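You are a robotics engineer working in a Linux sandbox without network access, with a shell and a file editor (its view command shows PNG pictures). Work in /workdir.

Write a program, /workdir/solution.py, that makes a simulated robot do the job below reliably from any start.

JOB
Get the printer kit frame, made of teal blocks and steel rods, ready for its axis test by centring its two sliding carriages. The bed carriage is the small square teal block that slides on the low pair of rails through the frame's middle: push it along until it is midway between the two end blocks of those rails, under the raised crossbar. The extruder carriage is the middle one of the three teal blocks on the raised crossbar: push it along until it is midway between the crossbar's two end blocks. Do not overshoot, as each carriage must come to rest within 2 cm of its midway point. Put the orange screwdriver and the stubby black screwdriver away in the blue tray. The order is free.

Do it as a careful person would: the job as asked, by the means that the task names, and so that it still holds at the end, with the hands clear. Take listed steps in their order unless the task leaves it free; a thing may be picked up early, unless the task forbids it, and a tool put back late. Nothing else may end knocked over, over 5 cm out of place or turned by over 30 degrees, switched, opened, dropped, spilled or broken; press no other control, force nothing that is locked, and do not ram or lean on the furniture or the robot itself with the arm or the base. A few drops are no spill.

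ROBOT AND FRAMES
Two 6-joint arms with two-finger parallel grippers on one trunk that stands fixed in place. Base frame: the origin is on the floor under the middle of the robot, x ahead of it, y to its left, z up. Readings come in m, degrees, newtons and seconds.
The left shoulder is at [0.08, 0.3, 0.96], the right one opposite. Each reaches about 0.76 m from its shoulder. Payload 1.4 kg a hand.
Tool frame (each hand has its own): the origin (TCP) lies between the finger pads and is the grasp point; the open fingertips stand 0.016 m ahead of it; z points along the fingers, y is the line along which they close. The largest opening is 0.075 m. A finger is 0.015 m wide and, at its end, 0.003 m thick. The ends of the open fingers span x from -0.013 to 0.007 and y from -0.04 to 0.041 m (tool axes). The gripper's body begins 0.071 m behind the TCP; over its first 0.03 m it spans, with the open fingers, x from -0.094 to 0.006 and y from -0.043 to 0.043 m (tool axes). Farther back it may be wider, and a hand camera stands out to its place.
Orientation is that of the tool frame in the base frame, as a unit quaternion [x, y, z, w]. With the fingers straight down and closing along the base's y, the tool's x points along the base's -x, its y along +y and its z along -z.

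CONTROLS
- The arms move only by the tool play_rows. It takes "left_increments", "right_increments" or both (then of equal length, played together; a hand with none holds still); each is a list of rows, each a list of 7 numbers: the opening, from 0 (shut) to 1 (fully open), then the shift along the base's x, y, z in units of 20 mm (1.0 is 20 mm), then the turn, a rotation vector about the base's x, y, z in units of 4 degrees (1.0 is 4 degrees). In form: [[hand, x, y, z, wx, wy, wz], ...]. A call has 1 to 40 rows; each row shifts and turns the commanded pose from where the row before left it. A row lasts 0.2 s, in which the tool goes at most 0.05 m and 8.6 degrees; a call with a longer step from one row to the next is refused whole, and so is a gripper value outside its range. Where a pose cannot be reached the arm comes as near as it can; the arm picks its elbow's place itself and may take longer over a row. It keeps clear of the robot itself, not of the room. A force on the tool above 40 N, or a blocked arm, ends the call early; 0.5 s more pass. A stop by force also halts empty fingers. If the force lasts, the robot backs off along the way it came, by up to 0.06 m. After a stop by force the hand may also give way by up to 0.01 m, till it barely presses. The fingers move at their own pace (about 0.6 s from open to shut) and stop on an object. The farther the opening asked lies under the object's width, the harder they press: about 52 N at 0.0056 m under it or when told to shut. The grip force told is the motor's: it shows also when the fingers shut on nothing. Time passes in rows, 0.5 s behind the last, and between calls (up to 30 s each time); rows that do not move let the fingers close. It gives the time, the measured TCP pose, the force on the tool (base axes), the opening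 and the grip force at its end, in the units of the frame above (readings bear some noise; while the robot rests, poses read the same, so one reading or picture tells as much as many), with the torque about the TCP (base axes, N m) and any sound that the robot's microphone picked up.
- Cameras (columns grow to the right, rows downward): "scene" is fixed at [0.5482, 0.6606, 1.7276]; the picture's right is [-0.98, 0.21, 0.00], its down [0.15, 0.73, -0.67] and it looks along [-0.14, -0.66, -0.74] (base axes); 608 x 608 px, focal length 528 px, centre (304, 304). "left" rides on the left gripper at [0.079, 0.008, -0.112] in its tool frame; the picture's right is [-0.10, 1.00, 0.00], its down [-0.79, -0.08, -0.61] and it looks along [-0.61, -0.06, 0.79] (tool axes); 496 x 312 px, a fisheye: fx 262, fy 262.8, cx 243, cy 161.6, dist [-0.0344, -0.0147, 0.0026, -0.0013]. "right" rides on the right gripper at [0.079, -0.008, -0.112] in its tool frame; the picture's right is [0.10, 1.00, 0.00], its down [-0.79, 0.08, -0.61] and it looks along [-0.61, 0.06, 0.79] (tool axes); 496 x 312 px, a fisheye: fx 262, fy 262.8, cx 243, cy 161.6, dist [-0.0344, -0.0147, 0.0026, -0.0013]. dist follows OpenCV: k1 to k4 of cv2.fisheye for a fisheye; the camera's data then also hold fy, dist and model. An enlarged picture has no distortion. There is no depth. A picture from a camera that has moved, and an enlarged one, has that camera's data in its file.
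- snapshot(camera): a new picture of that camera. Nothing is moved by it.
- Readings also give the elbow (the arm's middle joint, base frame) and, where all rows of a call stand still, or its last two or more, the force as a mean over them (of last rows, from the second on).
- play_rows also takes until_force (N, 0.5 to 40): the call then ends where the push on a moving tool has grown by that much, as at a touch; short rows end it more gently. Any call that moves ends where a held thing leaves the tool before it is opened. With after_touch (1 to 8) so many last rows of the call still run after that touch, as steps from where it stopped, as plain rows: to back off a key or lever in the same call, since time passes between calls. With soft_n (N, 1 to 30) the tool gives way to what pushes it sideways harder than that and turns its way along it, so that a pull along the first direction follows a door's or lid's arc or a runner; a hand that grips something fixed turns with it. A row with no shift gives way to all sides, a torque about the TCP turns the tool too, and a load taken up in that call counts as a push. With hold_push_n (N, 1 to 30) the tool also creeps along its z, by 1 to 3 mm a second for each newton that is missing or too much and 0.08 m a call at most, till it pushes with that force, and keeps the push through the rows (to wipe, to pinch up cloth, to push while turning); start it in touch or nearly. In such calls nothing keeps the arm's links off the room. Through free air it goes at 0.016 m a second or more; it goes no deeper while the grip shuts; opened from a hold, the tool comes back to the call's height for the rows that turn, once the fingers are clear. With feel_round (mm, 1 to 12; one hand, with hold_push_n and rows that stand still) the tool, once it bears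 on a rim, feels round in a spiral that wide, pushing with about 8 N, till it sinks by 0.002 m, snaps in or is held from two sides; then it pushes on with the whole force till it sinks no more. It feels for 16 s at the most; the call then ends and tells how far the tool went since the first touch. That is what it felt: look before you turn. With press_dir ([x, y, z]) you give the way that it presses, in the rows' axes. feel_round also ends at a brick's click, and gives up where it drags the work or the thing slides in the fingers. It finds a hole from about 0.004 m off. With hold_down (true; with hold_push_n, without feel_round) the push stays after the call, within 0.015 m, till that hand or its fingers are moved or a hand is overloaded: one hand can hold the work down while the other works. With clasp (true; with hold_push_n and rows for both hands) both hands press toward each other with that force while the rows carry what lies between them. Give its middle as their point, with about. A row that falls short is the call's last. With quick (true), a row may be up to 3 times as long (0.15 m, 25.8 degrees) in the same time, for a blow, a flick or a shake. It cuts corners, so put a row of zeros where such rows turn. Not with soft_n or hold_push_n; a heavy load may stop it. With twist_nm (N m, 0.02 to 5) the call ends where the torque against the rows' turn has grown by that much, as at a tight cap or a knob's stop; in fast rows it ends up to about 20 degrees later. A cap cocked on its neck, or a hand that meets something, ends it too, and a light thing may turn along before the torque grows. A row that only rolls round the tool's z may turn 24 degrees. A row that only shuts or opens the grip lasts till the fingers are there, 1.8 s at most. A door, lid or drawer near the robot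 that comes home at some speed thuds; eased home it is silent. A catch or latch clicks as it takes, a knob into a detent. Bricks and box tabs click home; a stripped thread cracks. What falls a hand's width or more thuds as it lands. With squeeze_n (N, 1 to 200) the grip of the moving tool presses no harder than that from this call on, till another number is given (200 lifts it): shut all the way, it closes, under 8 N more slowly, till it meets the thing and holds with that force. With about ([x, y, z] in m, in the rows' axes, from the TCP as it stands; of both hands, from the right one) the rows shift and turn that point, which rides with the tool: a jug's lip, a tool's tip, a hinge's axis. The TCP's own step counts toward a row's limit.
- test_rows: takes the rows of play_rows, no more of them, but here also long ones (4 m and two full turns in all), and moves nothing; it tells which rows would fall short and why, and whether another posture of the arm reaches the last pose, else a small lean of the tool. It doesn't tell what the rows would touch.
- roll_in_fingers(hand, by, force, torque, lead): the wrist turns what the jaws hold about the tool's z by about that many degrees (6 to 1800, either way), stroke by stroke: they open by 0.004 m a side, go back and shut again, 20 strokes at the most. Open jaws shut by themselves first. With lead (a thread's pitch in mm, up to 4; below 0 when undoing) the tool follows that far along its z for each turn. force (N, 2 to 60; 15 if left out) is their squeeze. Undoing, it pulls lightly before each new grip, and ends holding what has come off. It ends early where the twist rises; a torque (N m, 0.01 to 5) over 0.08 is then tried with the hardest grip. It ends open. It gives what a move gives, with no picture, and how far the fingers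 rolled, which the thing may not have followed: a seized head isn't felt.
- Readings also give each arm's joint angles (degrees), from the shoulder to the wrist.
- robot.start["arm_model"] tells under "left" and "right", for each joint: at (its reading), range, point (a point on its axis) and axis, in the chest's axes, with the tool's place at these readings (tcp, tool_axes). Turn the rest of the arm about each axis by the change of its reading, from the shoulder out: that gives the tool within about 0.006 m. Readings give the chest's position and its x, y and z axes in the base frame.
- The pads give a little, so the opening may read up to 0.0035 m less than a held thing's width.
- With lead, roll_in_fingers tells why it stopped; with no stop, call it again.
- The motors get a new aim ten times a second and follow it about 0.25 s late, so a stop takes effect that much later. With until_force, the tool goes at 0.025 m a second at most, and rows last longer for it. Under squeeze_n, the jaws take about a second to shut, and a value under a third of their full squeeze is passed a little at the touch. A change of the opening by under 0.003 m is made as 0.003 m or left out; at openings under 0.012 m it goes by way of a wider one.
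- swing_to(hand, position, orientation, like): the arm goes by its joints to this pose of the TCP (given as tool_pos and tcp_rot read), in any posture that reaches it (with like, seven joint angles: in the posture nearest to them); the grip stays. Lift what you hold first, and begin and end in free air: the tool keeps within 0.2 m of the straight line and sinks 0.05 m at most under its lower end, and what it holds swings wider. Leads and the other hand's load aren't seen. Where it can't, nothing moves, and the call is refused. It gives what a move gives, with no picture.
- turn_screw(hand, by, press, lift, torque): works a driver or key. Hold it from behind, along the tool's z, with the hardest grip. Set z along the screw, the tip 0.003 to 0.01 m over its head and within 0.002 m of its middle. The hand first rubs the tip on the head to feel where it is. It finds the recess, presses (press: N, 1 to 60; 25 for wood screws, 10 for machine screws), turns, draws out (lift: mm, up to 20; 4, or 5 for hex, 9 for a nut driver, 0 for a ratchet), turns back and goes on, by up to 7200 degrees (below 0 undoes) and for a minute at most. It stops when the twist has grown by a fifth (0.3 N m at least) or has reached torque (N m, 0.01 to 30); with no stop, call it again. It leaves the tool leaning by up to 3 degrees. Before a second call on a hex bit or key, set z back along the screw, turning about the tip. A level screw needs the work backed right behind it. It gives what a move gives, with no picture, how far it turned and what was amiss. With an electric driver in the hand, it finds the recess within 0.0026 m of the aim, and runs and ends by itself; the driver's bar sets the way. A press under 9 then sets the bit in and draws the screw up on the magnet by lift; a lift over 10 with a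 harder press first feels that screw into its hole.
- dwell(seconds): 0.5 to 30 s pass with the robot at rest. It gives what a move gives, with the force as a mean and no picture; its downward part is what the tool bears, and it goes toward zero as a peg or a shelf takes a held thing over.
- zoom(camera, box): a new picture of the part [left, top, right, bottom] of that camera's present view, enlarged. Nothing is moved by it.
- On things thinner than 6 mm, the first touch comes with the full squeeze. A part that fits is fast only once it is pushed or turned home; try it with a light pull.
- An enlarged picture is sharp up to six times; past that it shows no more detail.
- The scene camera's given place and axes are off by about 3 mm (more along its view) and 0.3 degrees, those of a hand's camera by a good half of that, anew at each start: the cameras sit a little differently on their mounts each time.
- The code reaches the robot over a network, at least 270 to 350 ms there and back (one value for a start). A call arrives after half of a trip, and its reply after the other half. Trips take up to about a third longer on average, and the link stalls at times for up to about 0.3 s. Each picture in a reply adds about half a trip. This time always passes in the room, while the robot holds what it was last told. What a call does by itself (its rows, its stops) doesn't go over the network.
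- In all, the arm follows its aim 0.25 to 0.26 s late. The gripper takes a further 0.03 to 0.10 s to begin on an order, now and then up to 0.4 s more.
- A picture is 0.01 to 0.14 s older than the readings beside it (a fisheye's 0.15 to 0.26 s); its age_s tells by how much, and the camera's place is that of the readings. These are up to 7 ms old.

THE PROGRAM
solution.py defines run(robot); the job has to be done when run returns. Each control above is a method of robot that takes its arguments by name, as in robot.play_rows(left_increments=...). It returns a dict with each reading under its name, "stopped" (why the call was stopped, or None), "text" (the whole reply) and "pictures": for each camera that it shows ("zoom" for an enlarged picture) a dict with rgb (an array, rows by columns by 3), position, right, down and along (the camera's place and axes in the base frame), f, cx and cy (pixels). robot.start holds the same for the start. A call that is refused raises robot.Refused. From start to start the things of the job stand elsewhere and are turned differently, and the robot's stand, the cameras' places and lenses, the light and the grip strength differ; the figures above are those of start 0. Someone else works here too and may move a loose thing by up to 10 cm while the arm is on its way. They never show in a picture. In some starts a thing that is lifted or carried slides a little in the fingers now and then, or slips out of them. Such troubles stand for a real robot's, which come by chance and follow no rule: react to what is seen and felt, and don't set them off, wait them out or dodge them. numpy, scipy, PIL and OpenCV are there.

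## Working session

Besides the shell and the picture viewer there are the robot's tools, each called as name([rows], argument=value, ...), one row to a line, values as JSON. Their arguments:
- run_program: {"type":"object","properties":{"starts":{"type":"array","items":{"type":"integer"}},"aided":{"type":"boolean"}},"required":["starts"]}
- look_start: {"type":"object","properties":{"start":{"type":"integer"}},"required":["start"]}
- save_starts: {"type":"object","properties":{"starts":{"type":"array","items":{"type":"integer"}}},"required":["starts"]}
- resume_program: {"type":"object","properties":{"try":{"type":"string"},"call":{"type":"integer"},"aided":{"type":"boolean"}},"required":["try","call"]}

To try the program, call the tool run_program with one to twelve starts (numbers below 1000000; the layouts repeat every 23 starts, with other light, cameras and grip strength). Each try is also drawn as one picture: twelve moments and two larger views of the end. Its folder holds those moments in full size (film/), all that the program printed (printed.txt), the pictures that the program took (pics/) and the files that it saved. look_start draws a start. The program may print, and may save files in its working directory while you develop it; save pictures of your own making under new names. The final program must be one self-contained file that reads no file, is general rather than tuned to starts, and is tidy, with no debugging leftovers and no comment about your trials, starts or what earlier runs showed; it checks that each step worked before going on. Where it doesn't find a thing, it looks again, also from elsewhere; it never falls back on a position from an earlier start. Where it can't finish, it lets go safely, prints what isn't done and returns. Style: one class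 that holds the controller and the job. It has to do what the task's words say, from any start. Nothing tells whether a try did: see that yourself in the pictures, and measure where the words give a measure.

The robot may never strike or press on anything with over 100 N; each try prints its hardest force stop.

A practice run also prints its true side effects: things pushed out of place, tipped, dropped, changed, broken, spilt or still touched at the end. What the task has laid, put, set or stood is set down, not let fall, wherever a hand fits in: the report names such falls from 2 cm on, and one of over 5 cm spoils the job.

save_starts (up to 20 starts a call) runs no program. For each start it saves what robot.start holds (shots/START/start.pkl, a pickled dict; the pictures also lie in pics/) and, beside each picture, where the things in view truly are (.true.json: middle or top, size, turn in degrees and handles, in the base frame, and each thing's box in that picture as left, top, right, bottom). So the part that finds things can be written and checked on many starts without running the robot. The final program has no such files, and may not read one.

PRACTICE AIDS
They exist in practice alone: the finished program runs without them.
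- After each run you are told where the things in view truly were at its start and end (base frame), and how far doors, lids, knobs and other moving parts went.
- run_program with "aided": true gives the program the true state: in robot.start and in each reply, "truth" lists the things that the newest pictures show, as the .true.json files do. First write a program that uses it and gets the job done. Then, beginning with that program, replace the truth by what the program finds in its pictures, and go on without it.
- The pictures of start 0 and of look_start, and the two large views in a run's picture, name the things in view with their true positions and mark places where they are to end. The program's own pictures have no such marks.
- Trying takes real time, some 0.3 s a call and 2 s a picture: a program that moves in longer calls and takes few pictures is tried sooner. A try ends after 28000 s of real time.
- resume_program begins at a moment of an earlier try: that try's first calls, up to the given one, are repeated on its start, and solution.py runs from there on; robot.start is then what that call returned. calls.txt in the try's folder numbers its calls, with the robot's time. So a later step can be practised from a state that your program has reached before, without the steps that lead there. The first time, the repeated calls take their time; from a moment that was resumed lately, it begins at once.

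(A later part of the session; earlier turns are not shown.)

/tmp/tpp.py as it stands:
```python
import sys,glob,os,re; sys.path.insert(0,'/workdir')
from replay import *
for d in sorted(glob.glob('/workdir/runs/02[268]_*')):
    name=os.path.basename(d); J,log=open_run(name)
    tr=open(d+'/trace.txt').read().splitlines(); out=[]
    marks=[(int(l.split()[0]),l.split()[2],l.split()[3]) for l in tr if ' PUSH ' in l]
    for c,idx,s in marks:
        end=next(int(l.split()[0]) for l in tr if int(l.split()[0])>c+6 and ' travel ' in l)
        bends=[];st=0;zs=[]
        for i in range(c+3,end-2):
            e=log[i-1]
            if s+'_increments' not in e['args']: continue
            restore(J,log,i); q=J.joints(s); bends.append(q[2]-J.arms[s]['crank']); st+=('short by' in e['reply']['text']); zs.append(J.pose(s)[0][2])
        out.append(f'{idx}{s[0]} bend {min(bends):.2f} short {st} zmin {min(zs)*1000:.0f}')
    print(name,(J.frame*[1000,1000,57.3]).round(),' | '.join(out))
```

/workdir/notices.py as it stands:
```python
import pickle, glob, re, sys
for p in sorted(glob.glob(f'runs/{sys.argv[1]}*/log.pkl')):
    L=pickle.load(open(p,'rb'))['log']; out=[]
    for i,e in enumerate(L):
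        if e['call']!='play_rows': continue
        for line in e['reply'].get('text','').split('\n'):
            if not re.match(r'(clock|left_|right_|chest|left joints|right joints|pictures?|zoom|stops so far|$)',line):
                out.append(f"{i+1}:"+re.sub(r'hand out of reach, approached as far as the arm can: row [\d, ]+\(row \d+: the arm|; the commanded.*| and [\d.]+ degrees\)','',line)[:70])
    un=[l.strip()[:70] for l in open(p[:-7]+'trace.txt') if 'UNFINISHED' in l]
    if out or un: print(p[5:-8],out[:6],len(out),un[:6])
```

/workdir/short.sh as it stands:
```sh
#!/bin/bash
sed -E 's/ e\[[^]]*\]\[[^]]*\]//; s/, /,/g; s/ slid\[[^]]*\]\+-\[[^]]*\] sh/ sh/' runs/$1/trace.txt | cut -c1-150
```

run_program(starts=[277,278,279,280,283,284,285,290,292,293,297,298])

```text
start 277: the program ran to its end; ended at 324 s after 150 calls; force stops 0; side effects: none; picture: runs/029_start277/film.png
truly, at the start (base frame, m): black stubby screwdriver middle [0.544, -0.218, 0.753], turned -45.0 degrees; finished parts tray middle [0.244, 0.108, 0.754], turned 141.0 degrees; orange screwdriver middle [0.438, -0.113, 0.748], turned -45.0 degrees; bed carriage middle [0.667, 0.047, 0.824], slid to -0.075 (shut -0.125, open 0.12); extruder carriage middle [0.775, 0.076, 1.031], slid to 0.1 (shut -0.085, open 0.115); teal hex driver middle [0.356, 0.295, 0.747], turned -122.0 degrees; orange pulley bag middle [0.377, 0.333, 0.751], turned -44.0 degrees; spare nut bag middle [0.335, 0.261, 0.749], turned -45.0 degrees; long screw bag middle [0.48, 0.337, 0.75], turned -45.0 degrees; steel nut bag middle [0.466, 0.18, 0.752], turned -45.0 degrees; inner tension screw middle [0.527, 0.161, 0.821], turned to 0.0 degrees (shut 0.0, open 1080.0);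 print spatula middle [0.34, 0.463, 0.776], turned -155.0 degrees; outer tension plunger middle [0.544, 0.17, 0.821], slid to 0.0 (shut 0.0, open 0.002); inner tension plunger middle [0.532, 0.156, 0.821], slid to 0.0 (shut 0.0, open 0.002); long black screw middle [0.553, 0.363, 0.743], turned -46.0 degrees; motor screw bag middle [0.54, 0.423, 0.75], turned -45.0 degrees
truly, at the end (base frame, m): black stubby screwdriver middle [0.266, 0.12, 0.757], turned 114.0 degrees; finished parts tray middle [0.244, 0.108, 0.754], turned 141.0 degrees; orange screwdriver middle [0.239, 0.106, 0.752], turned 100.0 degrees; bed carriage middle [0.724, -0.004, 0.824], slid to 0.001 (shut -0.125, open 0.12); extruder carriage middle [0.711, 0.013, 1.03], slid to 0.0102 (shut -0.085, open 0.115); guide book cover middle [0.346, 0.555, 0.767], turned to -0.0 degrees (shut 0.0, open 175.0); white tool tray middle [0.359, 0.579, 0.767], turned -52.0 degrees; print spatula middle [0.34, 0.463, 0.776], turned -155.0 degrees; teal screwdriver middle [0.406, 0.534, 0.781], turned -168.0 degrees; orange pulley bag middle [0.377, 0.333, 0.751], turned -44.0 degrees; spare nut bag middle [0.335, 0.261, 0.749], turned -45.0 degrees
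truly, parts that move: bed carriage slides from -125 (shut) to 120 (open) mm: -75 at the start, -75 to 1 on the way, 1 at the end; extruder carriage slides from -85 (shut) to 115 (open) mm: 100 at the start, 10.2 to 100 on the way, 10.2 at the end; inner tension screw turns from 0 (shut) to 1080 (open) degrees: 0 at the start, 0 to 0 on the way, 0 at the end; outer tension plunger slides from 0 (shut) to 2 (open) mm: 0 at the start, 0 to 0 on the way, 0 at the end; inner tension plunger slides from 0 (shut) to 2 (open) mm: 0 at the start, 0 to 0 on the way, 0 at the end; guide book cover turns from 0 (shut) to 175 (open) degrees: -0 at the start, -0 to -0 on the way, -0 at the end; tape lock slides from 0 (shut) to 7 (open) mm: 0 at the start, 0 to 0 on the way, 0 at the end; pliers handle turns from 0 (shut) to 24 (open) degrees: -0 at the start, -0 to -0 on the way, -0 at the end
Both carriages are centred and both screwdrivers lie in the blue tray.

start 278: the program ran to its end; ended at 394 s after 159 calls; force stops 0; side effects: none; picture: runs/029_start278/film.png
truly, at the start (base frame, m): black stubby screwdriver middle [0.23, -0.539, 0.753], turned -90.0 degrees; finished parts tray middle [0.265, 0.02, 0.754], turned 54.0 degrees; orange screwdriver middle [0.23, -0.389, 0.748], turned -90.0 degrees; bed carriage middle [0.505, -0.439, 0.824], slid to -0.075 (shut -0.125, open 0.12); extruder carriage middle [0.602, -0.494, 1.031], slid to 0.1 (shut -0.085, open 0.115); gantry motor lead middle [0.336, -0.479, 0.867]; tape lock middle [0.265, -0.821, 0.754], slid to 0.0 (shut 0.0, open 0.007); plate cleaner spray trigger middle [0.65, 0.36, 0.92], turned to -0.0 degrees (shut 0.0, open 20.0); gantry cable bundle middle [0.389, -0.507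, 0.75], turned -94.0 degrees; maroon nut driver middle [0.4, -0.772, 0.758], turned -46.0 degrees; tape measure middle [0.261, -0.854, 0.754], turned -162.0 degrees; large hex key middle [0.427, -0.638, 0.743], turned -70.0 degrees; tape hook middle [0.255, -0.876, 0.754], slid to -0.0 (shut 0.0, open 0.5); plate cleaner spray middle [0.68, 0.365, 0.852], turned 10.0 degrees; guide book cover middle [0.637, 0.148, 0.767], turned to -0.0 degrees (shut 0.0, open 175.0); assembly guide book middle [0.637, 0.148, 0.755], turned -97.0 degrees
truly, at the end (base frame, m): black stubby screwdriver middle [0.281, 0.012, 0.757], turned 43.0 degrees; finished parts tray middle [0.266, 0.019, 0.754], turned 54.0 degrees; orange screwdriver middle [0.246, 0.024, 0.752], turned 22.0 degrees; bed carriage middle [0.509, -0.511, 0.824], slid to -0.0021 (shut -0.125, open 0.12); extruder carriage middle [0.513, -0.494, 1.03], slid to 0.011 (shut -0.085, open 0.115); gantry motor lead middle [0.336, -0.478, 0.867]; gantry cable bundle middle [0.389, -0.507, 0.75], turned -94.0 degrees; maroon nut driver middle [0.4, -0.772, 0.758], turned -46.0 degrees; large hex key middle [0.427, -0.638, 0.743], turned -70.0 degrees; cross gantry middle [0.492, -0.507, 1.028], slid to -0.0016 (shut -0.1, open 0.1)
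truly, parts that move: bed carriage slides from -125 (shut) to 120 (open) mm: -75 at the start, -75 to -2.1 on the way, -2.1 at the end; extruder carriage slides from -85 (shut) to 115 (open) mm: 100 at the start, 11 to 100 on the way, 11 at the end; tape lock slides from 0 (shut) to 7 (open) mm: 0 at the start, 0 to 0 on the way, 0 at the end; plate cleaner spray trigger turns from 0 (shut) to 20 (open) degrees: -0 at the start, -0 to -0 on the way, -0 at the end; tape hook slides from 0 (shut) to 500 (open) mm: -0 at the start, -0 to -0 on the way, -0 at the end; guide book cover turns from 0 (shut) to 175 (open) degrees: -0 at the start, -0 to -0 on the way, -0 at the end; feed key slides from 0 (shut) to 2 (open) mm: -0 at the start, -0 to -0 on the way, -0 at the end; heat key slides from 0 (shut) to 2 (open) mm: -0 at the start, -0 to -0 on the way, -0 at the end
Both carriages are centred and both screwdrivers lie in the blue tray.

start 279: the program ran to its end; ended at 307 s after 151 calls; force stops 0; side effects: none; picture: runs/029_start279/film.png
truly, at the start (base frame, m): black stubby screwdriver middle [0.544, -0.218, 0.753], turned -45.0 degrees; finished parts tray middle [0.234, 0.186, 0.754], turned -119.0 degrees; orange screwdriver middle [0.438, -0.113, 0.748], turned -45.0 degrees; bed carriage middle [0.667, 0.047, 0.824], slid to -0.075 (shut -0.125, open 0.12); extruder carriage middle [0.775, 0.076, 1.031], slid to 0.1 (shut -0.085, open 0.115); teal hex driver middle [0.356, 0.295, 0.747], turned -122.0 degrees; orange pulley bag middle [0.377, 0.333, 0.751], turned -44.0 degrees; spare nut bag middle [0.335, 0.261, 0.749], turned -45.0 degrees; long screw bag middle [0.48, 0.337, 0.75], turned -45.0 degrees; steel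 nut bag middle [0.466, 0.18, 0.752], turned -45.0 degrees; print spatula middle [0.34, 0.463, 0.776], turned -155.0 degrees; long black screw middle [0.553, 0.363, 0.743], turned -46.0 degrees; motor screw bag middle [0.54, 0.423, 0.75], turned -45.0 degrees; filament offcut middle [0.569, 0.279, 0.741], turned -45.0 degrees; short black screw middle [0.377, 0.111, 0.744], turned 123.0 degrees; blue sleeve tube middle [0.5, 0.47, 0.744], turned 175.0 degrees
truly, at the end (base frame, m): black stubby screwdriver middle [0.269, 0.215, 0.757], turned -16.0 degrees; finished parts tray middle [0.239, 0.191, 0.754], turned -117.0 degrees; orange screwdriver middle [0.234, 0.191, 0.752], turned 105.0 degrees; bed carriage middle [0.723, -0.003, 0.824], slid to 0.0 (shut -0.125, open 0.12); extruder carriage middle [0.712, 0.013, 1.03], slid to 0.0111 (shut -0.085, open 0.115); guide book cover middle [0.346, 0.555, 0.767], turned to -0.0 degrees (shut 0.0, open 175.0); white tool tray middle [0.359, 0.579, 0.767], turned -52.0 degrees; print spatula middle [0.34, 0.463, 0.776], turned -155.0 degrees
truly, parts that move: bed carriage slides from -125 (shut) to 120 (open) mm: -75 at the start, -75 to 0 on the way, 0 at the end; extruder carriage slides from -85 (shut) to 115 (open) mm: 100 at the start, 11.1 to 100 on the way, 11.1 at the end; guide book cover turns from 0 (shut) to 175 (open) degrees: -0 at the start, -0 to -0 on the way, -0 at the end; tape lock slides from 0 (shut) to 7 (open) mm: 0 at the start, 0 to 0 on the way, 0 at the end; pliers handle turns from 0 (shut) to 24 (open) degrees: -0 at the start, -0 to -0 on the way, -0 at the end; inner tension plunger slides from 0 (shut) to 2 (open) mm: 0 at the start, 0 to 0 on the way, 0 at the end; outer tension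 plunger slides from 0 (shut) to 2 (open) mm: 0 at the start, 0 to 0 on the way, 0 at the end; inner tension screw turns from 0 (shut) to 1080 (open) degrees: 0 at the start, 0 to 0 on the way, 0 at the end
Both carriages are centred and both screwdrivers lie in the blue tray.

start 280: the program ran to its end; ended at 282 s after 136 calls; force stops 0; side effects: none; picture: runs/029_start280/film.png
truly, at the start (base frame, m): black stubby screwdriver middle [0.544, -0.218, 0.753], turned -45.0 degrees; finished parts tray middle [0.264, 0.15, 0.754], turned 0.0 degrees; orange screwdriver middle [0.438, -0.113, 0.748], turned -45.0 degrees; bed carriage middle [0.667, 0.047, 0.824], slid to -0.075 (shut -0.125, open 0.12); extruder carriage middle [0.775, 0.076, 1.031], slid to 0.1 (shut -0.085, open 0.115); teal hex driver middle [0.356, 0.295, 0.747], turned -122.0 degrees; orange pulley bag middle [0.377, 0.333, 0.751], turned -44.0 degrees; spare nut bag middle [0.335, 0.261, 0.749], turned -45.0 degrees; long screw bag middle [0.48, 0.337, 0.75], turned -45.0 degrees; steel nut bag middle [0.466, 0.18, 0.752], turned -45.0 degrees; inner tension screw middle [0.527, 0.161, 0.821], turned to 0.0 degrees (shut 0.0, open 1080.0); inner tension plunger middle [0.532, 0.156, 0.821], slid to 0.0 (shut 0.0, open 0.002); print spatula middle [0.34, 0.463, 0.776], turned -155.0 degrees; long black screw middle [0.553, 0.363, 0.743], turned -46.0 degrees; motor screw bag middle [0.54, 0.423, 0.75], turned -45.0 degrees; filament offcut middle [0.569, 0.279, 0.741], turned -45.0 degrees
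truly, at the end (base frame, m): black stubby screwdriver middle [0.29, 0.152, 0.757], turned 55.0 degrees; finished parts tray middle [0.266, 0.149, 0.754], turned 0.0 degrees; orange screwdriver middle [0.259, 0.164, 0.752], turned 46.0 degrees; bed carriage middle [0.725, -0.005, 0.824], slid to 0.0025 (shut -0.125, open 0.12); extruder carriage middle [0.712, 0.013, 1.03], slid to 0.0107 (shut -0.085, open 0.115); guide book cover middle [0.346, 0.555, 0.767], turned to -0.0 degrees (shut 0.0, open 175.0); white tool tray middle [0.359, 0.579, 0.767], turned -52.0 degrees; orange pulley bag middle [0.377, 0.333, 0.751], turned -44.0 degrees
truly, parts that move: bed carriage slides from -125 (shut) to 120 (open) mm: -75 at the start, -75 to 2.5 on the way, 2.5 at the end; extruder carriage slides from -85 (shut) to 115 (open) mm: 100 at the start, 10.7 to 100 on the way, 10.7 at the end; inner tension screw turns from 0 (shut) to 1080 (open) degrees: 0 at the start, 0 to 0 on the way, 0 at the end; inner tension plunger slides from 0 (shut) to 2 (open) mm: 0 at the start, 0 to 0 on the way, 0 at the end; guide book cover turns from 0 (shut) to 175 (open) degrees: -0 at the start, -0 to -0 on the way, -0 at the end; tape lock slides from 0 (shut) to 7 (open) mm: 0 at the start, 0 to 0 on the way, 0 at the end; pliers handle turns from 0 (shut) to 24 (open) degrees: -0 at the start, -0 to -0 on the way, -0 at the end; outer tension plunger slides from 0 (shut) to 2 (open) mm: 0 at the start, 0 to 0 on the way, 0 at the end
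Both carriages are centred and both screwdrivers lie in the blue tray.

start 283: the program ran to its end; ended at 439 s after 194 calls; force stops 0; side effects: none; picture: runs/029_start283/film.png
truly, at the start (base frame, m): black stubby screwdriver middle [0.28, -0.589, 0.753], turned -90.0 degrees; finished parts tray middle [0.298, -0.049, 0.754], turned 109.0 degrees; orange screwdriver middle [0.28, -0.439, 0.748], turned -90.0 degrees; bed carriage middle [0.555, -0.489, 0.824], slid to -0.075 (shut -0.125, open 0.12); extruder carriage middle [0.652, -0.544, 1.031], slid to 0.1 (shut -0.085, open 0.115); gantry motor lead middle [0.386, -0.529, 0.867]; gantry cable bundle middle [0.439, -0.557, 0.75], turned -94.0 degrees; sponge middle [0.565, 0.515, 0.756]; plate cleaner spray trigger middle [0.7, 0.31, 0.92], turned to -0.0 degrees (shut 0.0, open 20.0); tape lock middle [0.315, -0.871, 0.754], slid to 0.0 (shut 0.0, open 0.007); maroon nut driver middle [0.45, -0.822, 0.758], turned -46.0 degrees; long screw tray middle [0.675, 0.41, 0.75], turned -86.0 degrees; large hex key middle [0.477, -0.688, 0.743], turned -70.0 degrees; tape measure middle [0.311, -0.904, 0.754], turned -162.0 degrees; plate cleaner spray middle [0.73, 0.315, 0.852], turned 10.0 degrees; lift cable bundle middle [0.503, -0.561, 0.75], turned -1.0 degrees
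truly, at the end (base frame, m): black stubby screwdriver middle [0.309, -0.059, 0.757], turned -8.0 degrees; finished parts tray middle [0.298, -0.049, 0.754], turned 109.0 degrees; orange screwdriver middle [0.306, -0.036, 0.752], turned -26.0 degrees; bed carriage middle [0.559, -0.563, 0.824], slid to -0.0005 (shut -0.125, open 0.12); extruder carriage middle [0.561, -0.544, 1.03], slid to 0.0097 (shut -0.085, open 0.115); gantry motor lead middle [0.386, -0.528, 0.867]; gantry cable bundle middle [0.439, -0.557, 0.75], turned -94.0 degrees
truly, parts that move: bed carriage slides from -125 (shut) to 120 (open) mm: -75 at the start, -75 to -0.5 on the way, -0.5 at the end; extruder carriage slides from -85 (shut) to 115 (open) mm: 100 at the start, 9.7 to 100 on the way, 9.7 at the end; plate cleaner spray trigger turns from 0 (shut) to 20 (open) degrees: -0 at the start, -0 to -0 on the way, -0 at the end; tape lock slides from 0 (shut) to 7 (open) mm: 0 at the start, 0 to 0 on the way, 0 at the end; tape hook slides from 0 (shut) to 500 (open) mm: -0 at the start, -0 to -0 on the way, -0 at the end; cross gantry slides from -100 (shut) to 100 (open) mm: -0.6 at the start, -1.5 to -0.6 on the way, -1.5 at the end; pliers handle turns from 0 (shut) to 24 (open) degrees: -0 at the start, -0 to -0 on the way, -0 at the end; inner tension plunger slides from 0 (shut) to 2 (open) mm: 0 at the start, 0 to 0 on the way, 0 at the end
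   STOP 84 stopped in row 4 (right hand): the held thing left the tool; the commanded pose is now the measured one
Both carriages are centred and both screwdrivers lie in the blue tray.

start 284: the program ran to its end; ended at 319 s after 155 calls; force stops 0; side effects: none; picture: runs/029_start284/film.png
truly, at the start (base frame, m): black stubby screwdriver middle [0.544, -0.218, 0.753], turned -45.0 degrees; finished parts tray middle [0.216, 0.161, 0.754], turned -135.0 degrees; orange screwdriver middle [0.438, -0.113, 0.748], turned -45.0 degrees; bed carriage middle [0.667, 0.047, 0.824], slid to -0.075 (shut -0.125, open 0.12); extruder carriage middle [0.775, 0.076, 1.031], slid to 0.1 (shut -0.085, open 0.115); teal hex driver middle [0.356, 0.295, 0.747], turned -122.0 degrees; orange pulley bag middle [0.377, 0.333, 0.751], turned -44.0 degrees; spare nut bag middle [0.335, 0.261, 0.749], turned -45.0 degrees; long screw bag middle [0.48, 0.337, 0.75], turned -45.0 degrees; steel nut bag middle [0.466, 0.18, 0.752], turned -45.0 degrees; inner tension screw middle [0.527, 0.161, 0.821], turned to 0.0 degrees (shut 0.0, open 1080.0); inner tension plunger middle [0.532, 0.156, 0.821], slid to 0.0 (shut 0.0, open 0.002); print spatula middle [0.34, 0.463, 0.776], turned -155.0 degrees; long black screw middle [0.553, 0.363, 0.743], turned -46.0 degrees; motor screw bag middle [0.54, 0.423, 0.75], turned -45.0 degrees; filament offcut middle [0.569, 0.279, 0.741], turned -45.0 degrees
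truly, at the end (base frame, m): black stubby screwdriver middle [0.219, 0.135, 0.757], turned 3.0 degrees; finished parts tray middle [0.215, 0.158, 0.754], turned -135.0 degrees; orange screwdriver middle [0.216, 0.173, 0.752], turned 6.0 degrees; bed carriage middle [0.727, -0.007, 0.824], slid to 0.0051 (shut -0.125, open 0.12); extruder carriage middle [0.711, 0.012, 1.029], slid to 0.0101 (shut -0.085, open 0.115); guide book cover middle [0.346, 0.555, 0.767], turned to -0.0 degrees (shut 0.0, open 175.0); white tool tray middle [0.359, 0.579, 0.767], turned -52.0 degrees; print spatula middle [0.34, 0.463, 0.776], turned -155.0 degrees
truly, parts that move: bed carriage slides from -125 (shut) to 120 (open) mm: -75 at the start, -75 to 5.1 on the way, 5.1 at the end; extruder carriage slides from -85 (shut) to 115 (open) mm: 100 at the start, 10.1 to 100 on the way, 10.1 at the end; inner tension screw turns from 0 (shut) to 1080 (open) degrees: 0 at the start, 0 to 0 on the way, 0 at the end; inner tension plunger slides from 0 (shut) to 2 (open) mm: 0 at the start, 0 to 0 on the way, 0 at the end; guide book cover turns from 0 (shut) to 175 (open) degrees: -0 at the start, -0 to -0 on the way, -0 at the end; tape lock slides from 0 (shut) to 7 (open) mm: 0 at the start, 0 to 0 on the way, 0 at the end; pliers handle turns from 0 (shut) to 24 (open) degrees: -0 at the start, -0 to -0 on the way, -0 at the end; outer tension plunger slides from 0 (shut) to 2 (open) mm: 0 at the start, 0 to 0 on the way, 0 at the end
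Both carriages are centred and both screwdrivers lie in the blue tray.

start 285: the program ran to its end; ended at 407 s after 180 calls; force stops 0; side effects: none; picture: runs/029_start285/film.png
truly, at the start (base frame, m): black stubby screwdriver middle [0.28, -0.539, 0.753], turned -90.0 degrees; finished parts tray middle [0.338, -0.076, 0.754], turned 118.0 degrees; orange screwdriver middle [0.28, -0.389, 0.748], turned -90.0 degrees; bed carriage middle [0.555, -0.439, 0.824], slid to -0.075 (shut -0.125, open 0.12); extruder carriage middle [0.652, -0.494, 1.031], slid to 0.1 (shut -0.085, open 0.115); gantry motor lead middle [0.386, -0.479, 0.867]; tape lock middle [0.315, -0.821, 0.754], slid to 0.0 (shut 0.0, open 0.007); tape measure middle [0.311, -0.854, 0.754], turned -162.0 degrees; tape hook middle [0.305, -0.876, 0.754], slid to -0.0 (shut 0.0, open 0.5); maroon nut driver middle [0.45, -0.772, 0.758], turned -46.0 degrees; gantry cable bundle middle [0.439, -0.507, 0.75], turned -94.0 degrees; plate cleaner spray trigger middle [0.7, 0.36, 0.92], turned to -0.0 degrees (shut 0.0, open 20.0); large hex key middle [0.477, -0.638, 0.743], turned -70.0 degrees; sponge middle [0.565, 0.565, 0.756]; feed key middle [0.332, -0.921, 0.771], slid to -0.0 (shut 0.0, open 0.002); guide book cover middle [0.687, 0.148, 0.767], turned to -0.0 degrees (shut 0.0, open 175.0)
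truly, at the end (base frame, m): black stubby screwdriver middle [0.354, -0.093, 0.757], turned -8.0 degrees; finished parts tray middle [0.338, -0.076, 0.754], turned 118.0 degrees; orange screwdriver middle [0.34, -0.067, 0.752], turned -17.0 degrees; bed carriage middle [0.559, -0.512, 0.824], slid to -0.0012 (shut -0.125, open 0.12); extruder carriage middle [0.564, -0.494, 1.03], slid to 0.0125 (shut -0.085, open 0.115); gantry motor lead middle [0.386, -0.478, 0.867]; tape lock middle [0.315, -0.821, 0.754], slid to 0.0 (shut 0.0, open 0.007); gantry cable bundle middle [0.439, -0.507, 0.75], turned -94.0 degrees; tape measure middle [0.311, -0.854, 0.754], turned -162.0 degrees
truly, parts that move: bed carriage slides from -125 (shut) to 120 (open) mm: -75 at the start, -75 to -1.2 on the way, -1.2 at the end; extruder carriage slides from -85 (shut) to 115 (open) mm: 100 at the start, 12.5 to 100 on the way, 12.5 at the end; tape lock slides from 0 (shut) to 7 (open) mm: 0 at the start, 0 to 0 on the way, 0 at the end; tape hook slides from 0 (shut) to 500 (open) mm: -0 at the start, -0 to -0 on the way, -0 at the end; plate cleaner spray trigger turns from 0 (shut) to 20 (open) degrees: -0 at the start, -0 to -0 on the way, -0 at the end; feed key slides from 0 (shut) to 2 (open) mm: -0 at the start, -0 to -0 on the way, -0 at the end; guide book cover turns from 0 (shut) to 175 (open) degrees: -0 at the start, -0 to -0 on the way, -0 at the end; heat key slides from 0 (shut) to 2 (open) mm: -0 at the start, -0 to -0 on the way, -0 at the end
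Both carriages are centred and both screwdrivers lie in the blue tray.

start 290: the program ran to its end; ended at 292 s after 153 calls; force stops 0; side effects: none; picture: runs/029_start290/film.png
truly, at the start (base frame, m): black stubby screwdriver middle [0.28, -0.589, 0.753], turned -90.0 degrees; finished parts tray middle [0.314, -0.147, 0.754], turned 19.0 degrees; orange screwdriver middle [0.28, -0.439, 0.748], turned -90.0 degrees; bed carriage middle [0.555, -0.489, 0.824], slid to -0.075 (shut -0.125, open 0.12); extruder carriage middle [0.652, -0.544, 1.026], slid to 0.1 (shut -0.085, open 0.115); gantry motor lead middle [0.385, -0.528, 0.865]; gantry cable bundle middle [0.439, -0.557, 0.75], turned -94.0 degrees; sponge middle [0.565, 0.515, 0.756]; plate cleaner spray trigger middle [0.7, 0.31, 0.92], turned to -0.0 degrees (shut 0.0, open 20.0); tape lock middle [0.315, -0.871, 0.754], slid to 0.0 (shut 0.0, open 0.007); large hex key middle [0.477, -0.688, 0.743], turned -70.0 degrees; long screw tray middle [0.675, 0.41, 0.75], turned -86.0 degrees; maroon nut driver middle [0.45, -0.822, 0.758], turned -46.0 degrees; lift cable bundle middle [0.503, -0.561, 0.75], turned -1.0 degrees; plate cleaner spray middle [0.73, 0.315, 0.852], turned 10.0 degrees; tape measure middle [0.311, -0.904, 0.754], turned -162.0 degrees
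truly, at the end (base frame, m): black stubby screwdriver middle [0.317, -0.174, 0.757], turned -4.0 degrees; finished parts tray middle [0.313, -0.148, 0.754], turned 19.0 degrees; orange screwdriver middle [0.321, -0.15, 0.752], turned -21.0 degrees; bed carriage middle [0.558, -0.562, 0.824], slid to -0.0019 (shut -0.125, open 0.12); extruder carriage middle [0.563, -0.544, 1.025], slid to 0.0111 (shut -0.085, open 0.115); gantry motor lead middle [0.385, -0.528, 0.864]; gantry cable bundle middle [0.439, -0.557, 0.75], turned -94.0 degrees
truly, parts that move: bed carriage slides from -125 (shut) to 120 (open) mm: -75 at the start, -75 to -1.9 on the way, -1.9 at the end; extruder carriage slides from -85 (shut) to 115 (open) mm: 100 at the start, 11.1 to 100 on the way, 11.1 at the end; plate cleaner spray trigger turns from 0 (shut) to 20 (open) degrees: -0 at the start, -0 to -0 on the way, -0 at the end; tape lock slides from 0 (shut) to 7 (open) mm: 0 at the start, 0 to 0 on the way, 0 at the end; tape hook slides from 0 (shut) to 500 (open) mm: -0 at the start, -0 to -0 on the way, -0 at the end; pliers handle turns from 0 (shut) to 24 (open) degrees: -0 at the start, -0 to -0 on the way, -0 at the end; cross gantry slides from -100 (shut) to 100 (open) mm: -5 at the start, -5.9 to -5 on the way, -5.9 at the end; inner tension plunger slides from 0 (shut) to 2 (open) mm: 0 at the start, 0 to 0 on the way, 0 at the end
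Both carriages are centred and both screwdrivers lie in the blue tray.

start 292: the program ran to its end; ended at 350 s after 160 calls; force stops 0; side effects: none; picture: runs/029_start292/film.png
truly, at the start (base frame, m): black stubby screwdriver middle [0.28, -0.539, 0.753], turned -90.0 degrees; finished parts tray middle [0.337, -0.062, 0.754], turned -29.0 degrees; orange screwdriver middle [0.28, -0.389, 0.748], turned -90.0 degrees; bed carriage middle [0.555, -0.439, 0.824], slid to -0.075 (shut -0.125, open 0.12); extruder carriage middle [0.652, -0.494, 1.031], slid to 0.1 (shut -0.085, open 0.115); gantry motor lead middle [0.386, -0.479, 0.867]; tape lock middle [0.315, -0.821, 0.754], slid to 0.0 (shut 0.0, open 0.007); tape measure middle [0.311, -0.854, 0.754], turned -162.0 degrees; gantry cable bundle middle [0.439, -0.507, 0.75], turned -94.0 degrees; tape hook middle [0.305, -0.876, 0.754], slid to -0.0 (shut 0.0, open 0.5); maroon nut driver middle [0.45, -0.772, 0.758], turned -46.0 degrees; plate cleaner spray trigger middle [0.7, 0.36, 0.92], turned to -0.0 degrees (shut 0.0, open 20.0); large hex key middle [0.477, -0.638, 0.743], turned -70.0 degrees; sponge middle [0.565, 0.565, 0.756]; feed key middle [0.332, -0.921, 0.771], slid to -0.0 (shut 0.0, open 0.002); guide book cover middle [0.687, 0.148, 0.767], turned to -0.0 degrees (shut 0.0, open 175.0)
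truly, at the end (base frame, m): black stubby screwdriver middle [0.355, -0.077, 0.757], turned 32.0 degrees; finished parts tray middle [0.336, -0.058, 0.754], turned -29.0 degrees; orange screwdriver middle [0.342, -0.054, 0.752], turned 16.0 degrees; bed carriage middle [0.559, -0.513, 0.824], slid to -0.0008 (shut -0.125, open 0.12); extruder carriage middle [0.563, -0.494, 1.03], slid to 0.011 (shut -0.085, open 0.115); gantry motor lead middle [0.386, -0.478, 0.867]; tape lock middle [0.315, -0.821, 0.754], slid to 0.0 (shut 0.0, open 0.007); gantry cable bundle middle [0.439, -0.507, 0.75], turned -94.0 degrees; tape measure middle [0.311, -0.854, 0.754], turned -162.0 degrees
truly, parts that move: bed carriage slides from -125 (shut) to 120 (open) mm: -75 at the start, -75 to -0.8 on the way, -0.8 at the end; extruder carriage slides from -85 (shut) to 115 (open) mm: 100 at the start, 11 to 100 on the way, 11 at the end; tape lock slides from 0 (shut) to 7 (open) mm: 0 at the start, 0 to 0 on the way, 0 at the end; tape hook slides from 0 (shut) to 500 (open) mm: -0 at the start, -0 to -0 on the way, -0 at the end; plate cleaner spray trigger turns from 0 (shut) to 20 (open) degrees: -0 at the start, -0 to -0 on the way, -0 at the end; feed key slides from 0 (shut) to 2 (open) mm: -0 at the start, -0 to -0 on the way, -0 at the end; guide book cover turns from 0 (shut) to 175 (open) degrees: -0 at the start, -0 to -0 on the way, -0 at the end; heat key slides from 0 (shut) to 2 (open) mm: -0 at the start, -0 to -0 on the way, -0 at the end
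Both carriages are centred and both screwdrivers lie in the blue tray.

start 293: the program ran to its end; ended at 294 s after 141 calls; force stops 0; side effects: none; picture: runs/029_start293/film.png
truly, at the start (base frame, m): black stubby screwdriver middle [0.28, -0.539, 0.753], turned -90.0 degrees; finished parts tray middle [0.337, -0.069, 0.754], turned 95.0 degrees; orange screwdriver middle [0.28, -0.389, 0.748], turned -90.0 degrees; bed carriage middle [0.555, -0.439, 0.824], slid to -0.075 (shut -0.125, open 0.12); extruder carriage middle [0.652, -0.494, 1.031], slid to 0.1 (shut -0.085, open 0.115); gantry motor lead middle [0.386, -0.479, 0.867]; tape lock middle [0.315, -0.821, 0.754], slid to 0.0 (shut 0.0, open 0.007); tape measure middle [0.311, -0.854, 0.754], turned -162.0 degrees; tape hook middle [0.305, -0.876, 0.754], slid to -0.0 (shut 0.0, open 0.5); maroon nut driver middle [0.45, -0.772, 0.758], turned -46.0 degrees; gantry cable bundle middle [0.439, -0.507, 0.75], turned -94.0 degrees; plate cleaner spray trigger middle [0.7, 0.36, 0.92], turned to -0.0 degrees (shut 0.0, open 20.0); large hex key middle [0.477, -0.638, 0.743], turned -70.0 degrees; sponge middle [0.565, 0.565, 0.756]; feed key middle [0.332, -0.921, 0.771], slid to -0.0 (shut 0.0, open 0.002); guide book cover middle [0.687, 0.148, 0.767], turned to -0.0 degrees (shut 0.0, open 175.0)
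truly, at the end (base frame, m): black stubby screwdriver middle [0.339, -0.097, 0.757], turned -25.0 degrees; finished parts tray middle [0.336, -0.07, 0.754], turned 95.0 degrees; orange screwdriver middle [0.349, -0.067, 0.752], turned -36.0 degrees; bed carriage middle [0.559, -0.514, 0.824], slid to 0.0003 (shut -0.125, open 0.12); extruder carriage middle [0.564, -0.494, 1.03], slid to 0.0121 (shut -0.085, open 0.115); gantry motor lead middle [0.386, -0.478, 0.867]; tape lock middle [0.315, -0.821, 0.754], slid to 0.0 (shut 0.0, open 0.007); gantry cable bundle middle [0.439, -0.507, 0.75], turned -94.0 degrees; tape measure middle [0.311, -0.854, 0.754], turned -162.0 degrees
truly, parts that move: bed carriage slides from -125 (shut) to 120 (open) mm: -75 at the start, -75 to 0.3 on the way, 0.3 at the end; extruder carriage slides from -85 (shut) to 115 (open) mm: 100 at the start, 12.1 to 100 on the way, 12.1 at the end; tape lock slides from 0 (shut) to 7 (open) mm: 0 at the start, 0 to 0 on the way, 0 at the end; tape hook slides from 0 (shut) to 500 (open) mm: -0 at the start, -0 to -0 on the way, -0 at the end; plate cleaner spray trigger turns from 0 (shut) to 20 (open) degrees: -0 at the start, -0 to -0 on the way, -0 at the end; feed key slides from 0 (shut) to 2 (open) mm: -0 at the start, -0 to -0 on the way, -0 at the end; guide book cover turns from 0 (shut) to 175 (open) degrees: -0 at the start, -0 to -0 on the way, -0 at the end; heat key slides from 0 (shut) to 2 (open) mm: -0 at the start, -0 to -0 on the way, -0 at the end
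Both carriages are centred and both screwdrivers lie in the blue tray.

start 297: the program ran to its end; ended at 317 s after 152 calls; force stops 0; side effects: none; picture: runs/029_start297/film.png
truly, at the start (base frame, m): black stubby screwdriver middle [0.33, -0.539, 0.753], turned -90.0 degrees; finished parts tray middle [0.342, 0.017, 0.754], turned 91.0 degrees; orange screwdriver middle [0.33, -0.389, 0.748], turned -90.0 degrees; bed carriage middle [0.605, -0.439, 0.824], slid to -0.075 (shut -0.125, open 0.12); extruder carriage middle [0.702, -0.494, 1.031], slid to 0.1 (shut -0.085, open 0.115); gantry motor lead middle [0.436, -0.479, 0.867]; tape measure middle [0.361, -0.854, 0.754], turned -162.0 degrees; tape hook middle [0.355, -0.876, 0.754], slid to -0.0 (shut 0.0, open 0.5); gantry cable bundle middle [0.489, -0.507, 0.75], turned -94.0 degrees; plate cleaner spray trigger middle [0.75, 0.36, 0.92], turned to -0.0 degrees (shut 0.0, open 20.0); sponge middle [0.615, 0.565, 0.756]; feed key middle [0.382, -0.921, 0.771], slid to -0.0 (shut 0.0, open 0.002); large hex key middle [0.527, -0.638, 0.743], turned -70.0 degrees; heat key middle [0.405, -0.921, 0.771], slid to -0.0 (shut 0.0, open 0.002); printed wheel middle [0.408, -0.951, 0.875], turned -90.0 degrees; long screw tray middle [0.725, 0.46, 0.75], turned -86.0 degrees
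truly, at the end (base frame, m): black stubby screwdriver middle [0.34, 0.057, 0.757], turned 25.0 degrees; finished parts tray middle [0.339, 0.02, 0.754], turned 91.0 degrees; orange screwdriver middle [0.347, 0.027, 0.752], turned 50.0 degrees; bed carriage middle [0.609, -0.513, 0.824], slid to -0.0008 (shut -0.125, open 0.12); extruder carriage middle [0.614, -0.494, 1.03], slid to 0.0126 (shut -0.085, open 0.115); gantry motor lead middle [0.436, -0.478, 0.867]; tape lock middle [0.365, -0.821, 0.754], slid to 0.0 (shut 0.0, open 0.007)
truly, parts that move: bed carriage slides from -125 (shut) to 120 (open) mm: -75 at the start, -75 to -0.8 on the way, -0.8 at the end; extruder carriage slides from -85 (shut) to 115 (open) mm: 100 at the start, 12.6 to 100 on the way, 12.6 at the end; tape hook slides from 0 (shut) to 500 (open) mm: -0 at the start, -0 to -0 on the way, -0 at the end; plate cleaner spray trigger turns from 0 (shut) to 20 (open) degrees: -0 at the start, -0 to -0 on the way, -0 at the end; feed key slides from 0 (shut) to 2 (open) mm: -0 at the start, -0 to -0 on the way, -0 at the end; heat key slides from 0 (shut) to 2 (open) mm: -0 at the start, -0 to -0 on the way, -0 at the end; print key slides from 0 (shut) to 2 (open) mm: -0 at the start, -0 to -0 on the way, -0 at the end; inner tension plunger slides from 0 (shut) to 2 (open) mm: 0 at the start, 0 to 0 on the way, 0 at the end
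Both carriages are centred and both screwdrivers lie in the blue tray.

start 298: the program ran to its end; ended at 328 s after 149 calls; force stops 0; side effects: none; picture: runs/029_start298/film.png
truly, at the start (base frame, m): black stubby screwdriver middle [0.544, -0.218, 0.753], turned -45.0 degrees; finished parts tray middle [0.262, 0.142, 0.754], turned -97.0 degrees; orange screwdriver middle [0.438, -0.113, 0.748], turned -45.0 degrees; bed carriage middle [0.667, 0.047, 0.824], slid to -0.075 (shut -0.125, open 0.12); extruder carriage middle [0.775, 0.076, 1.031], slid to 0.1 (shut -0.085, open 0.115); teal hex driver middle [0.356, 0.295, 0.747], turned -122.0 degrees; orange pulley bag middle [0.377, 0.333, 0.751], turned -44.0 degrees; spare nut bag middle [0.335, 0.261, 0.749], turned -45.0 degrees; long screw bag middle [0.48, 0.337, 0.75], turned -45.0 degrees; steel nut bag middle [0.466, 0.18, 0.752], turned -45.0 degrees; outer tension screw middle [0.539, 0.175, 0.821], turned to 0.0 degrees (shut 0.0, open 1080.0); inner tension screw middle [0.527, 0.161, 0.821], turned to 0.0 degrees (shut 0.0, open 1080.0); outer tension plunger middle [0.544, 0.17, 0.821], slid to 0.0 (shut 0.0, open 0.002); inner tension plunger middle [0.532, 0.156, 0.821], slid to 0.0 (shut 0.0, open 0.002); print spatula middle [0.34, 0.463, 0.776], turned -155.0 degrees; long black screw middle [0.553, 0.363, 0.743], turned -46.0 degrees
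truly, at the end (base frame, m): black stubby screwdriver middle [0.283, 0.137, 0.757], turned 53.0 degrees; finished parts tray middle [0.263, 0.142, 0.754], turned -97.0 degrees; orange screwdriver middle [0.258, 0.151, 0.752], turned 44.0 degrees; bed carriage middle [0.723, -0.004, 0.824], slid to 0.0002 (shut -0.125, open 0.12); extruder carriage middle [0.713, 0.014, 1.029], slid to 0.0126 (shut -0.085, open 0.115); white tool tray middle [0.359, 0.579, 0.767], turned -52.0 degrees; orange pulley bag middle [0.377, 0.333, 0.751], turned -44.0 degrees
truly, parts that move: bed carriage slides from -125 (shut) to 120 (open) mm: -75 at the start, -75 to 0.2 on the way, 0.2 at the end; extruder carriage slides from -85 (shut) to 115 (open) mm: 100 at the start, 12.6 to 100 on the way, 12.6 at the end; outer tension screw turns from 0 (shut) to 1080 (open) degrees: 0 at the start, 0 to 0 on the way, 0 at the end; inner tension screw turns from 0 (shut) to 1080 (open) degrees: 0 at the start, 0 to 0 on the way, 0 at the end; outer tension plunger slides from 0 (shut) to 2 (open) mm: 0 at the start, 0 to 0 on the way, 0 at the end; inner tension plunger slides from 0 (shut) to 2 (open) mm: 0 at the start, 0 to 0 on the way, 0 at the end; guide book cover turns from 0 (shut) to 175 (open) degrees: -0 at the start, -0 to -0 on the way, -0 at the end; tape lock slides from 0 (shut) to 7 (open) mm: 0 at the start, 0 to 0 on the way, 0 at the end
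Both carriages are centred and both screwdrivers lie in the blue tray.
```

```bash
cd /workdir && export OMP_NUM_THREADS=1 && python3 notices.py 029 2>&1 | cut -c1-330; sed -i 's/02\[268\]_/029_/' /tmp/tpp.py && python3 /tmp/tpp.py; ./short.sh 029_start283 | awk '$1>=66 && $1<=112' | grep -v "tray s\|sight" | cut -c1-120
```

```text
029_start278 [] 0 ['72 UNFINISHED it lies too near other things']
029_start279 [] 0 ['111 UNFINISHED it kept being found elsewhere']
029_start283 ['84:stopped in row 4 (right hand): the held thing left the tool'] 1 ['85 UNFINISHED the right arm was stopped (stopped in row 4 (right hand)', '85 UNFINISHED it would not stay in the fingers', '140 UNFINISHED it lies too near other things']
029_start284 [] 0 ['73 UNFINISHED it kept being found elsewhere']
029_start285 [] 0 ['72 UNFINISHED it kept being found elsewhere']
029_start292 [] 0 ['118 UNFINISHED it kept being found elsewhere']
029_start297 [] 0 ['111 UNFINISHED it kept being found elsewhere']
029_start277 [704.   8.  45.] 0l bend 0.62 short 0 zmin 840 | 1l bend 0.72 short 0 zmin 1005
029_start278 [ 502. -503.    0.] 0r bend 1.63 short 0 zmin 843 | 1r bend 0.71 short 0 zmin 1007
029_start279 [705.   6.  45.] 0l bend 0.40 short 0 zmin 840 | 1l bend 0.69 short 0 zmin 1012
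029_start280 [703.   3.  45.] 0l bend 0.57 short 0 zmin 838 | 1l bend 0.73 short 0 zmin 1013
029_start283 [ 551. -547.    0.] 0r bend 1.31 short 0 zmin 841 | 1r bend 0.77 short 0 zmin 1002
029_start284 [708.   5.  45.] 0l bend 0.22 short 0 zmin 818 | 1l bend 0.68 short 0 zmin 1008
029_start285 [ 550. -497.   -0.] 0r bend 1.31 short 0 zmin 843 | 1r bend 0.75 short 0 zmin 1001
029_start290 [ 551. -548.   -0.] 0r bend 1.41 short 0 zmin 842 | 1r bend 0.88 short 0 zmin 1006
029_start292 [ 559. -496.    0.] 0r bend 1.35 short 0 zmin 844 | 1r bend 0.69 short 0 zmin 1004
029_start293 [ 555. -496.    0.] 0r bend 1.35 short 0 zmin 842 | 1r bend 0.82 short 0 zmin 1001
029_start297 [ 596. -498.    0.] 0r bend 0.96 short 0 zmin 843 | 1r bend 0.54 short 0 zmin 995
029_start298 [703.  -2.  45.] 0l bend 0.26 short 0 zmin 832 | 1l bend 0.66 short 0 zmin 1016
 66 tool r orange [310,-400] 0.14 [277,-411,270] 0.86
 66 GRASP orange screwdriver right [ 0.    0.21 -0.98] -1.0 [-3,-2,10] 8 0.48 [-0.   -0.21  0.98] stopover None cpu 1.8
 67 grip r 0.48 36 0.1
 71 travel r [262,-408,816] t 160
 72 tool r orange [277,-411] 0.02 [275,-414,270] 0.91
 73   glide r [-1,-11,4] off [-3,3,-4] z 813 F [0,3,0] 
 74   glide r [3,-3,4] off [1,-2,0] z 817 F [-2,1,0] 
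 75 tool r orange [275,-414] 0.02 [275,-414,270] 0.96
 76   glide r [5,1,-31] off [1,-2,4] z 790 F [0,0,2] 
 77   glide r [-1,2,-4] off [0,2,-1] z 785 F [-4,1,2] 
 78 tool r orange [275,-414] 0.02 [275,-413,270] 0.95
 79   glide r [6,0,-21] off [1,0,1] z 765 F [-4,1,4] 
 80   touch r [0,-1,-6] z 759 F [-2,0,7] 2.8 
 81 grip r 0.27 20 0.0
 82   touch r [0,0,0] z 757 F [-3,2,8] 1.8 
 83 grip r 0.0 16 54.3
 84   glide r [-9,0,43] off [-2,4,-7] z 792 F [1,0,-3] stopped in row 4 (right hand): the held thing left the tool; the 
 85 UNFINISHED the right arm was stopped (stopped in row 4 (right hand): the held thing left the tool; the commanded pos
 85 UNFINISHED it would not stay in the fingers
 86 grip r 0.34 26 0.1
 87   glide r [-7,0,32] off [-1,2,-4] z 821 F [1,1,-2] 
 88   glide r [1,-2,4] off [1,-2,1] z 825 F [2,-2,-2] 
 88 SEARCH orange screwdriver t 185
 89 travel r [73,-556,949] t 188
 91 tool s orange [270,-400] 0.14 [267,-396,281] 0.52
 92 tool s orange [330,-480] 0.14 [267,-396,280] 0.52
 93 tool s orange [330,-260] 0.14 [267,-396,283] 0.52
 94 travel r [247,-416,892] t 199
 95 tool r orange [250,-420] 0.14 [264,-390,287] 0.91
 95 GRASP orange screwdriver right [-0.16  0.31 -0.94] -1.0 [9,-4,12] 8 0.47 [ 0.16 -0.31  0.94] stopover None cpu 2.3
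 96 grip r 0.47 35 0.1
 97 travel r [246,-411,817] t 213
 98 tool r orange [264,-390] 0.02 [265,-398,288] 0.91
 99   glide r [4,-10,1] off [1,-1,-1] z 816 F [-2,2,1] 
100 tool r orange [265,-398] 0.02 [264,-398,288] 0.93
101   glide r [6,8,-28] off [1,-2,3] z 790 F [-1,-1,3] 
102   glide r [-1,2,-3] off [0,0,0] z 787 F [0,-1,2] 
103 tool r orange [264,-398] 0.02 [264,-397,287] 0.94
104   glide r [7,8,-21] off [0,-1,-1] z 765 F [0,-2,2] 
105   touch r [0,0,-6] z 759 F [-1,-1,8] 2.8 
106 grip r 0.26 19 0.0
107   touch r [0,0,0] z 757 F [-1,-1,7] 1.9 
108 grip r 0.0 16 53.5
109   glide r [-9,-11,43] off [-3,4,-10] z 790 F [0,1,-3] 
110   glide r [3,-4,10] off [0,1,0] z 800 F [-1,2,-1] 
110 CARRY [281,-46,765]
111   sweep r 40 zmax 861 open 16 t 241
111   carried cpu 3.0
112 tray r [296,-52] [288,-45,109] 0.86 [0,0,-1]
```

```bash
cd /workdir && for r in 029_start284 029_start298; do ./short.sh $r | awk '$1>=10 && $1<=25' | cut -c1-80; echo; done; ./short.sh 029_start278 | awk '$1>=64 && $1<=80' | grep -v "tray s" | cut -c1-140
```

```text
 10   glide l [13,-3,-32] off [1,1,1] z 845 F [-5,2,1] 
 11   glide l [-1,-1,-1] off [3,0,3] z 847 F [-3,1,1] 
 12   glide l [-3,0,-3] off [2,-1,1] z 845 F [-1,0,1] 
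 13   glide l [36,-32,0] off [-5,10,-5] z 840 F [-8,5,2] 
 14 gauge s 0 True [50,89] -> [51,89] 145/150 d0.1[1,0,0] sd[2,2,2] slid[51,89]+
 15   glide l [21,-19,0] off [1,0,0] z 840 F [-10,5,1] 
 16 gauge s 0 True [22,89] -> [22,89] 150/156 d0.1[1,0,0] sd[2,2,2] slid[22,89]+
 17   glide l [9,-8,0] off [0,0,0] z 840 F [-16,8,2] 
 18 gauge s 0 True [10,89] -> [11,89] 148/159 d0.1[1,0,0] sd[2,2,2] slid[11,89]+
 19   glide l [7,-7,0] off [-7,2,-22] z 818 F [-4,3,0] 
 20 gauge s 0 True [8,89] -> [-3,89] 141/149 d0.1[1,0,0] sd[2,2,2] slid[-3,89]+-
 21   glide l [-22,20,0] off [28,-22,62] z 880 F [3,-2,2] 
 22   glide l [-54,29,3] off [-11,6,-41] z 841 F [6,-3,-1] 
 23   glide l [11,-6,41] off [-10,4,-12] z 870 F [2,-1,-1] 
 24 travel l [46,571,957] t 61
 25 gauge s 0 True [-3,89] -> [-4,89] 170/179 d0.1[1,0,1] sd[2,2,2] slid[-4,89]+

 10   glide l [-3,0,-3] off [2,-1,2] z 878 F [-1,0,2] 
 11 sight l 127/179 d0.3[-1,-2,0] sd[1,1,1] sh[-12,-6,11] tw[2.9,1.5,0.2]
 12   glide l [11,-2,-35] off [-5,0,-3] z 841 F [-5,0,2] 
 13   glide l [5,0,3] off [1,0,0] z 844 F [-8,2,2] 
 14   glide l [36,-33,0] off [-2,10,-2] z 842 F [-9,6,2] 
 15 gauge s 0 True [48,90] -> [47,90] 125/128 d0.0[0,-1,0] sd[2,2,2] slid[47,90]
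 16   glide l [19,-17,0] off [1,1,0] z 842 F [-14,7,3] 
 17 gauge s 0 True [21,90] -> [21,90] 127/132 d0.0[0,-1,0] sd[2,2,2] slid[21,90]
 18   glide l [9,-8,0] off [2,-1,1] z 843 F [-7,4,2] 
 19 gauge s 0 True [8,90] -> [8,90] 129/138 d0.0[0,0,1] sd[2,2,2] slid[8,90]+-[1
 20   glide l [6,-6,0] off [-5,2,-11] z 832 F [-6,5,2] 
 21 gauge s 0 True [5,90] -> [2,90] 127/138 d0.0[0,0,1] sd[2,2,2] slid[2,90]+-[1
 22   glide l [-22,20,0] off [25,-19,49] z 881 F [3,-2,2] 
 23   glide l [-50,26,16] off [-20,8,-52] z 845 F [2,-2,-1] 
 24   glide l [20,-8,52] off [-6,1,-7] z 890 F [2,-2,-2] 
 25 travel l [54,569,964] t 59

 64 tool s orange [570,20] 0.14 [705,-107,242] 0.0
 65 tool s orange [510,-600] 0.14 [534,-573,49] 0.46
 66 travel r [202,-609,860] t 163
 67 sight r 91/132 d1.5[1,-3,-1] sd[1,1,2] sh[-2,-16,-6] tw[0.2,-0.1,-5.2]
 67 tool r orange [210,-580] 0.14 [347,-590,296] 0.01
 68 travel r [262,-378,907] t 180
 69 sight r 72/119 d1.2[-3,1,0] sd[1,2,3] sh[0,-13,-4] tw[1.1,-1.1,-4.9]
 69 tool r orange [250,-380] 0.14 [226,-374,272] 0.9
 69 GRASP orange screwdriver right [ 0.16 -0.1  -0.98] -1.0 [-5,1,10] 8 0.37 [-0.16  0.1   0.98] stopover None cpu 0.8
 70 grip r 0.37 28 0.1
 71 travel r [236,-360,817] t 190
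 72 sight r 64/103 d0.5[0,4,-1] sd[1,1,2] sh[-6,-8,-3] tw[-1.3,-0.1,-4.7]
 72 tool r orange [226,-374] 0.02 [228,-368,272] 0.52
 72 tool r orange [226,-374] 0.14 [228,-368,272] 0.52
 72 UNFINISHED it lies too near other things
 72 GRASP orange screwdriver right [-0.31  0.2  -0.93] -1.0 [71,-2,11] 2 0.32 [0. 0. 1.] stopover None cpu 0.8
 73 grip r 0.32 24 0.1
 76 travel r [228,-437,823] t 209
 77 sight r 49/83 d0.2[0,0,0] sd[2,2,2] sh[-7,-11,-5] tw[-0.6,-0.6,-5.2]
 77 tool r orange [228,-368] 0.02 [227,-372,270] 0.7
 78   glide r [-3,-5,-3] off [1,2,0] z 819 F [-1,3,1] 
 79 sight r 40/76 d0.1[1,1,0] sd[2,1,2] sh[-6,-10,-5] tw[-0.6,-0.6,-5.2]
 79 tool r orange [227,-372] 0.02 [226,-372,271] 0.7
 80   glide r [-1,-3,-31] off [1,-3,2] z 789 F [1,1,3] 
```

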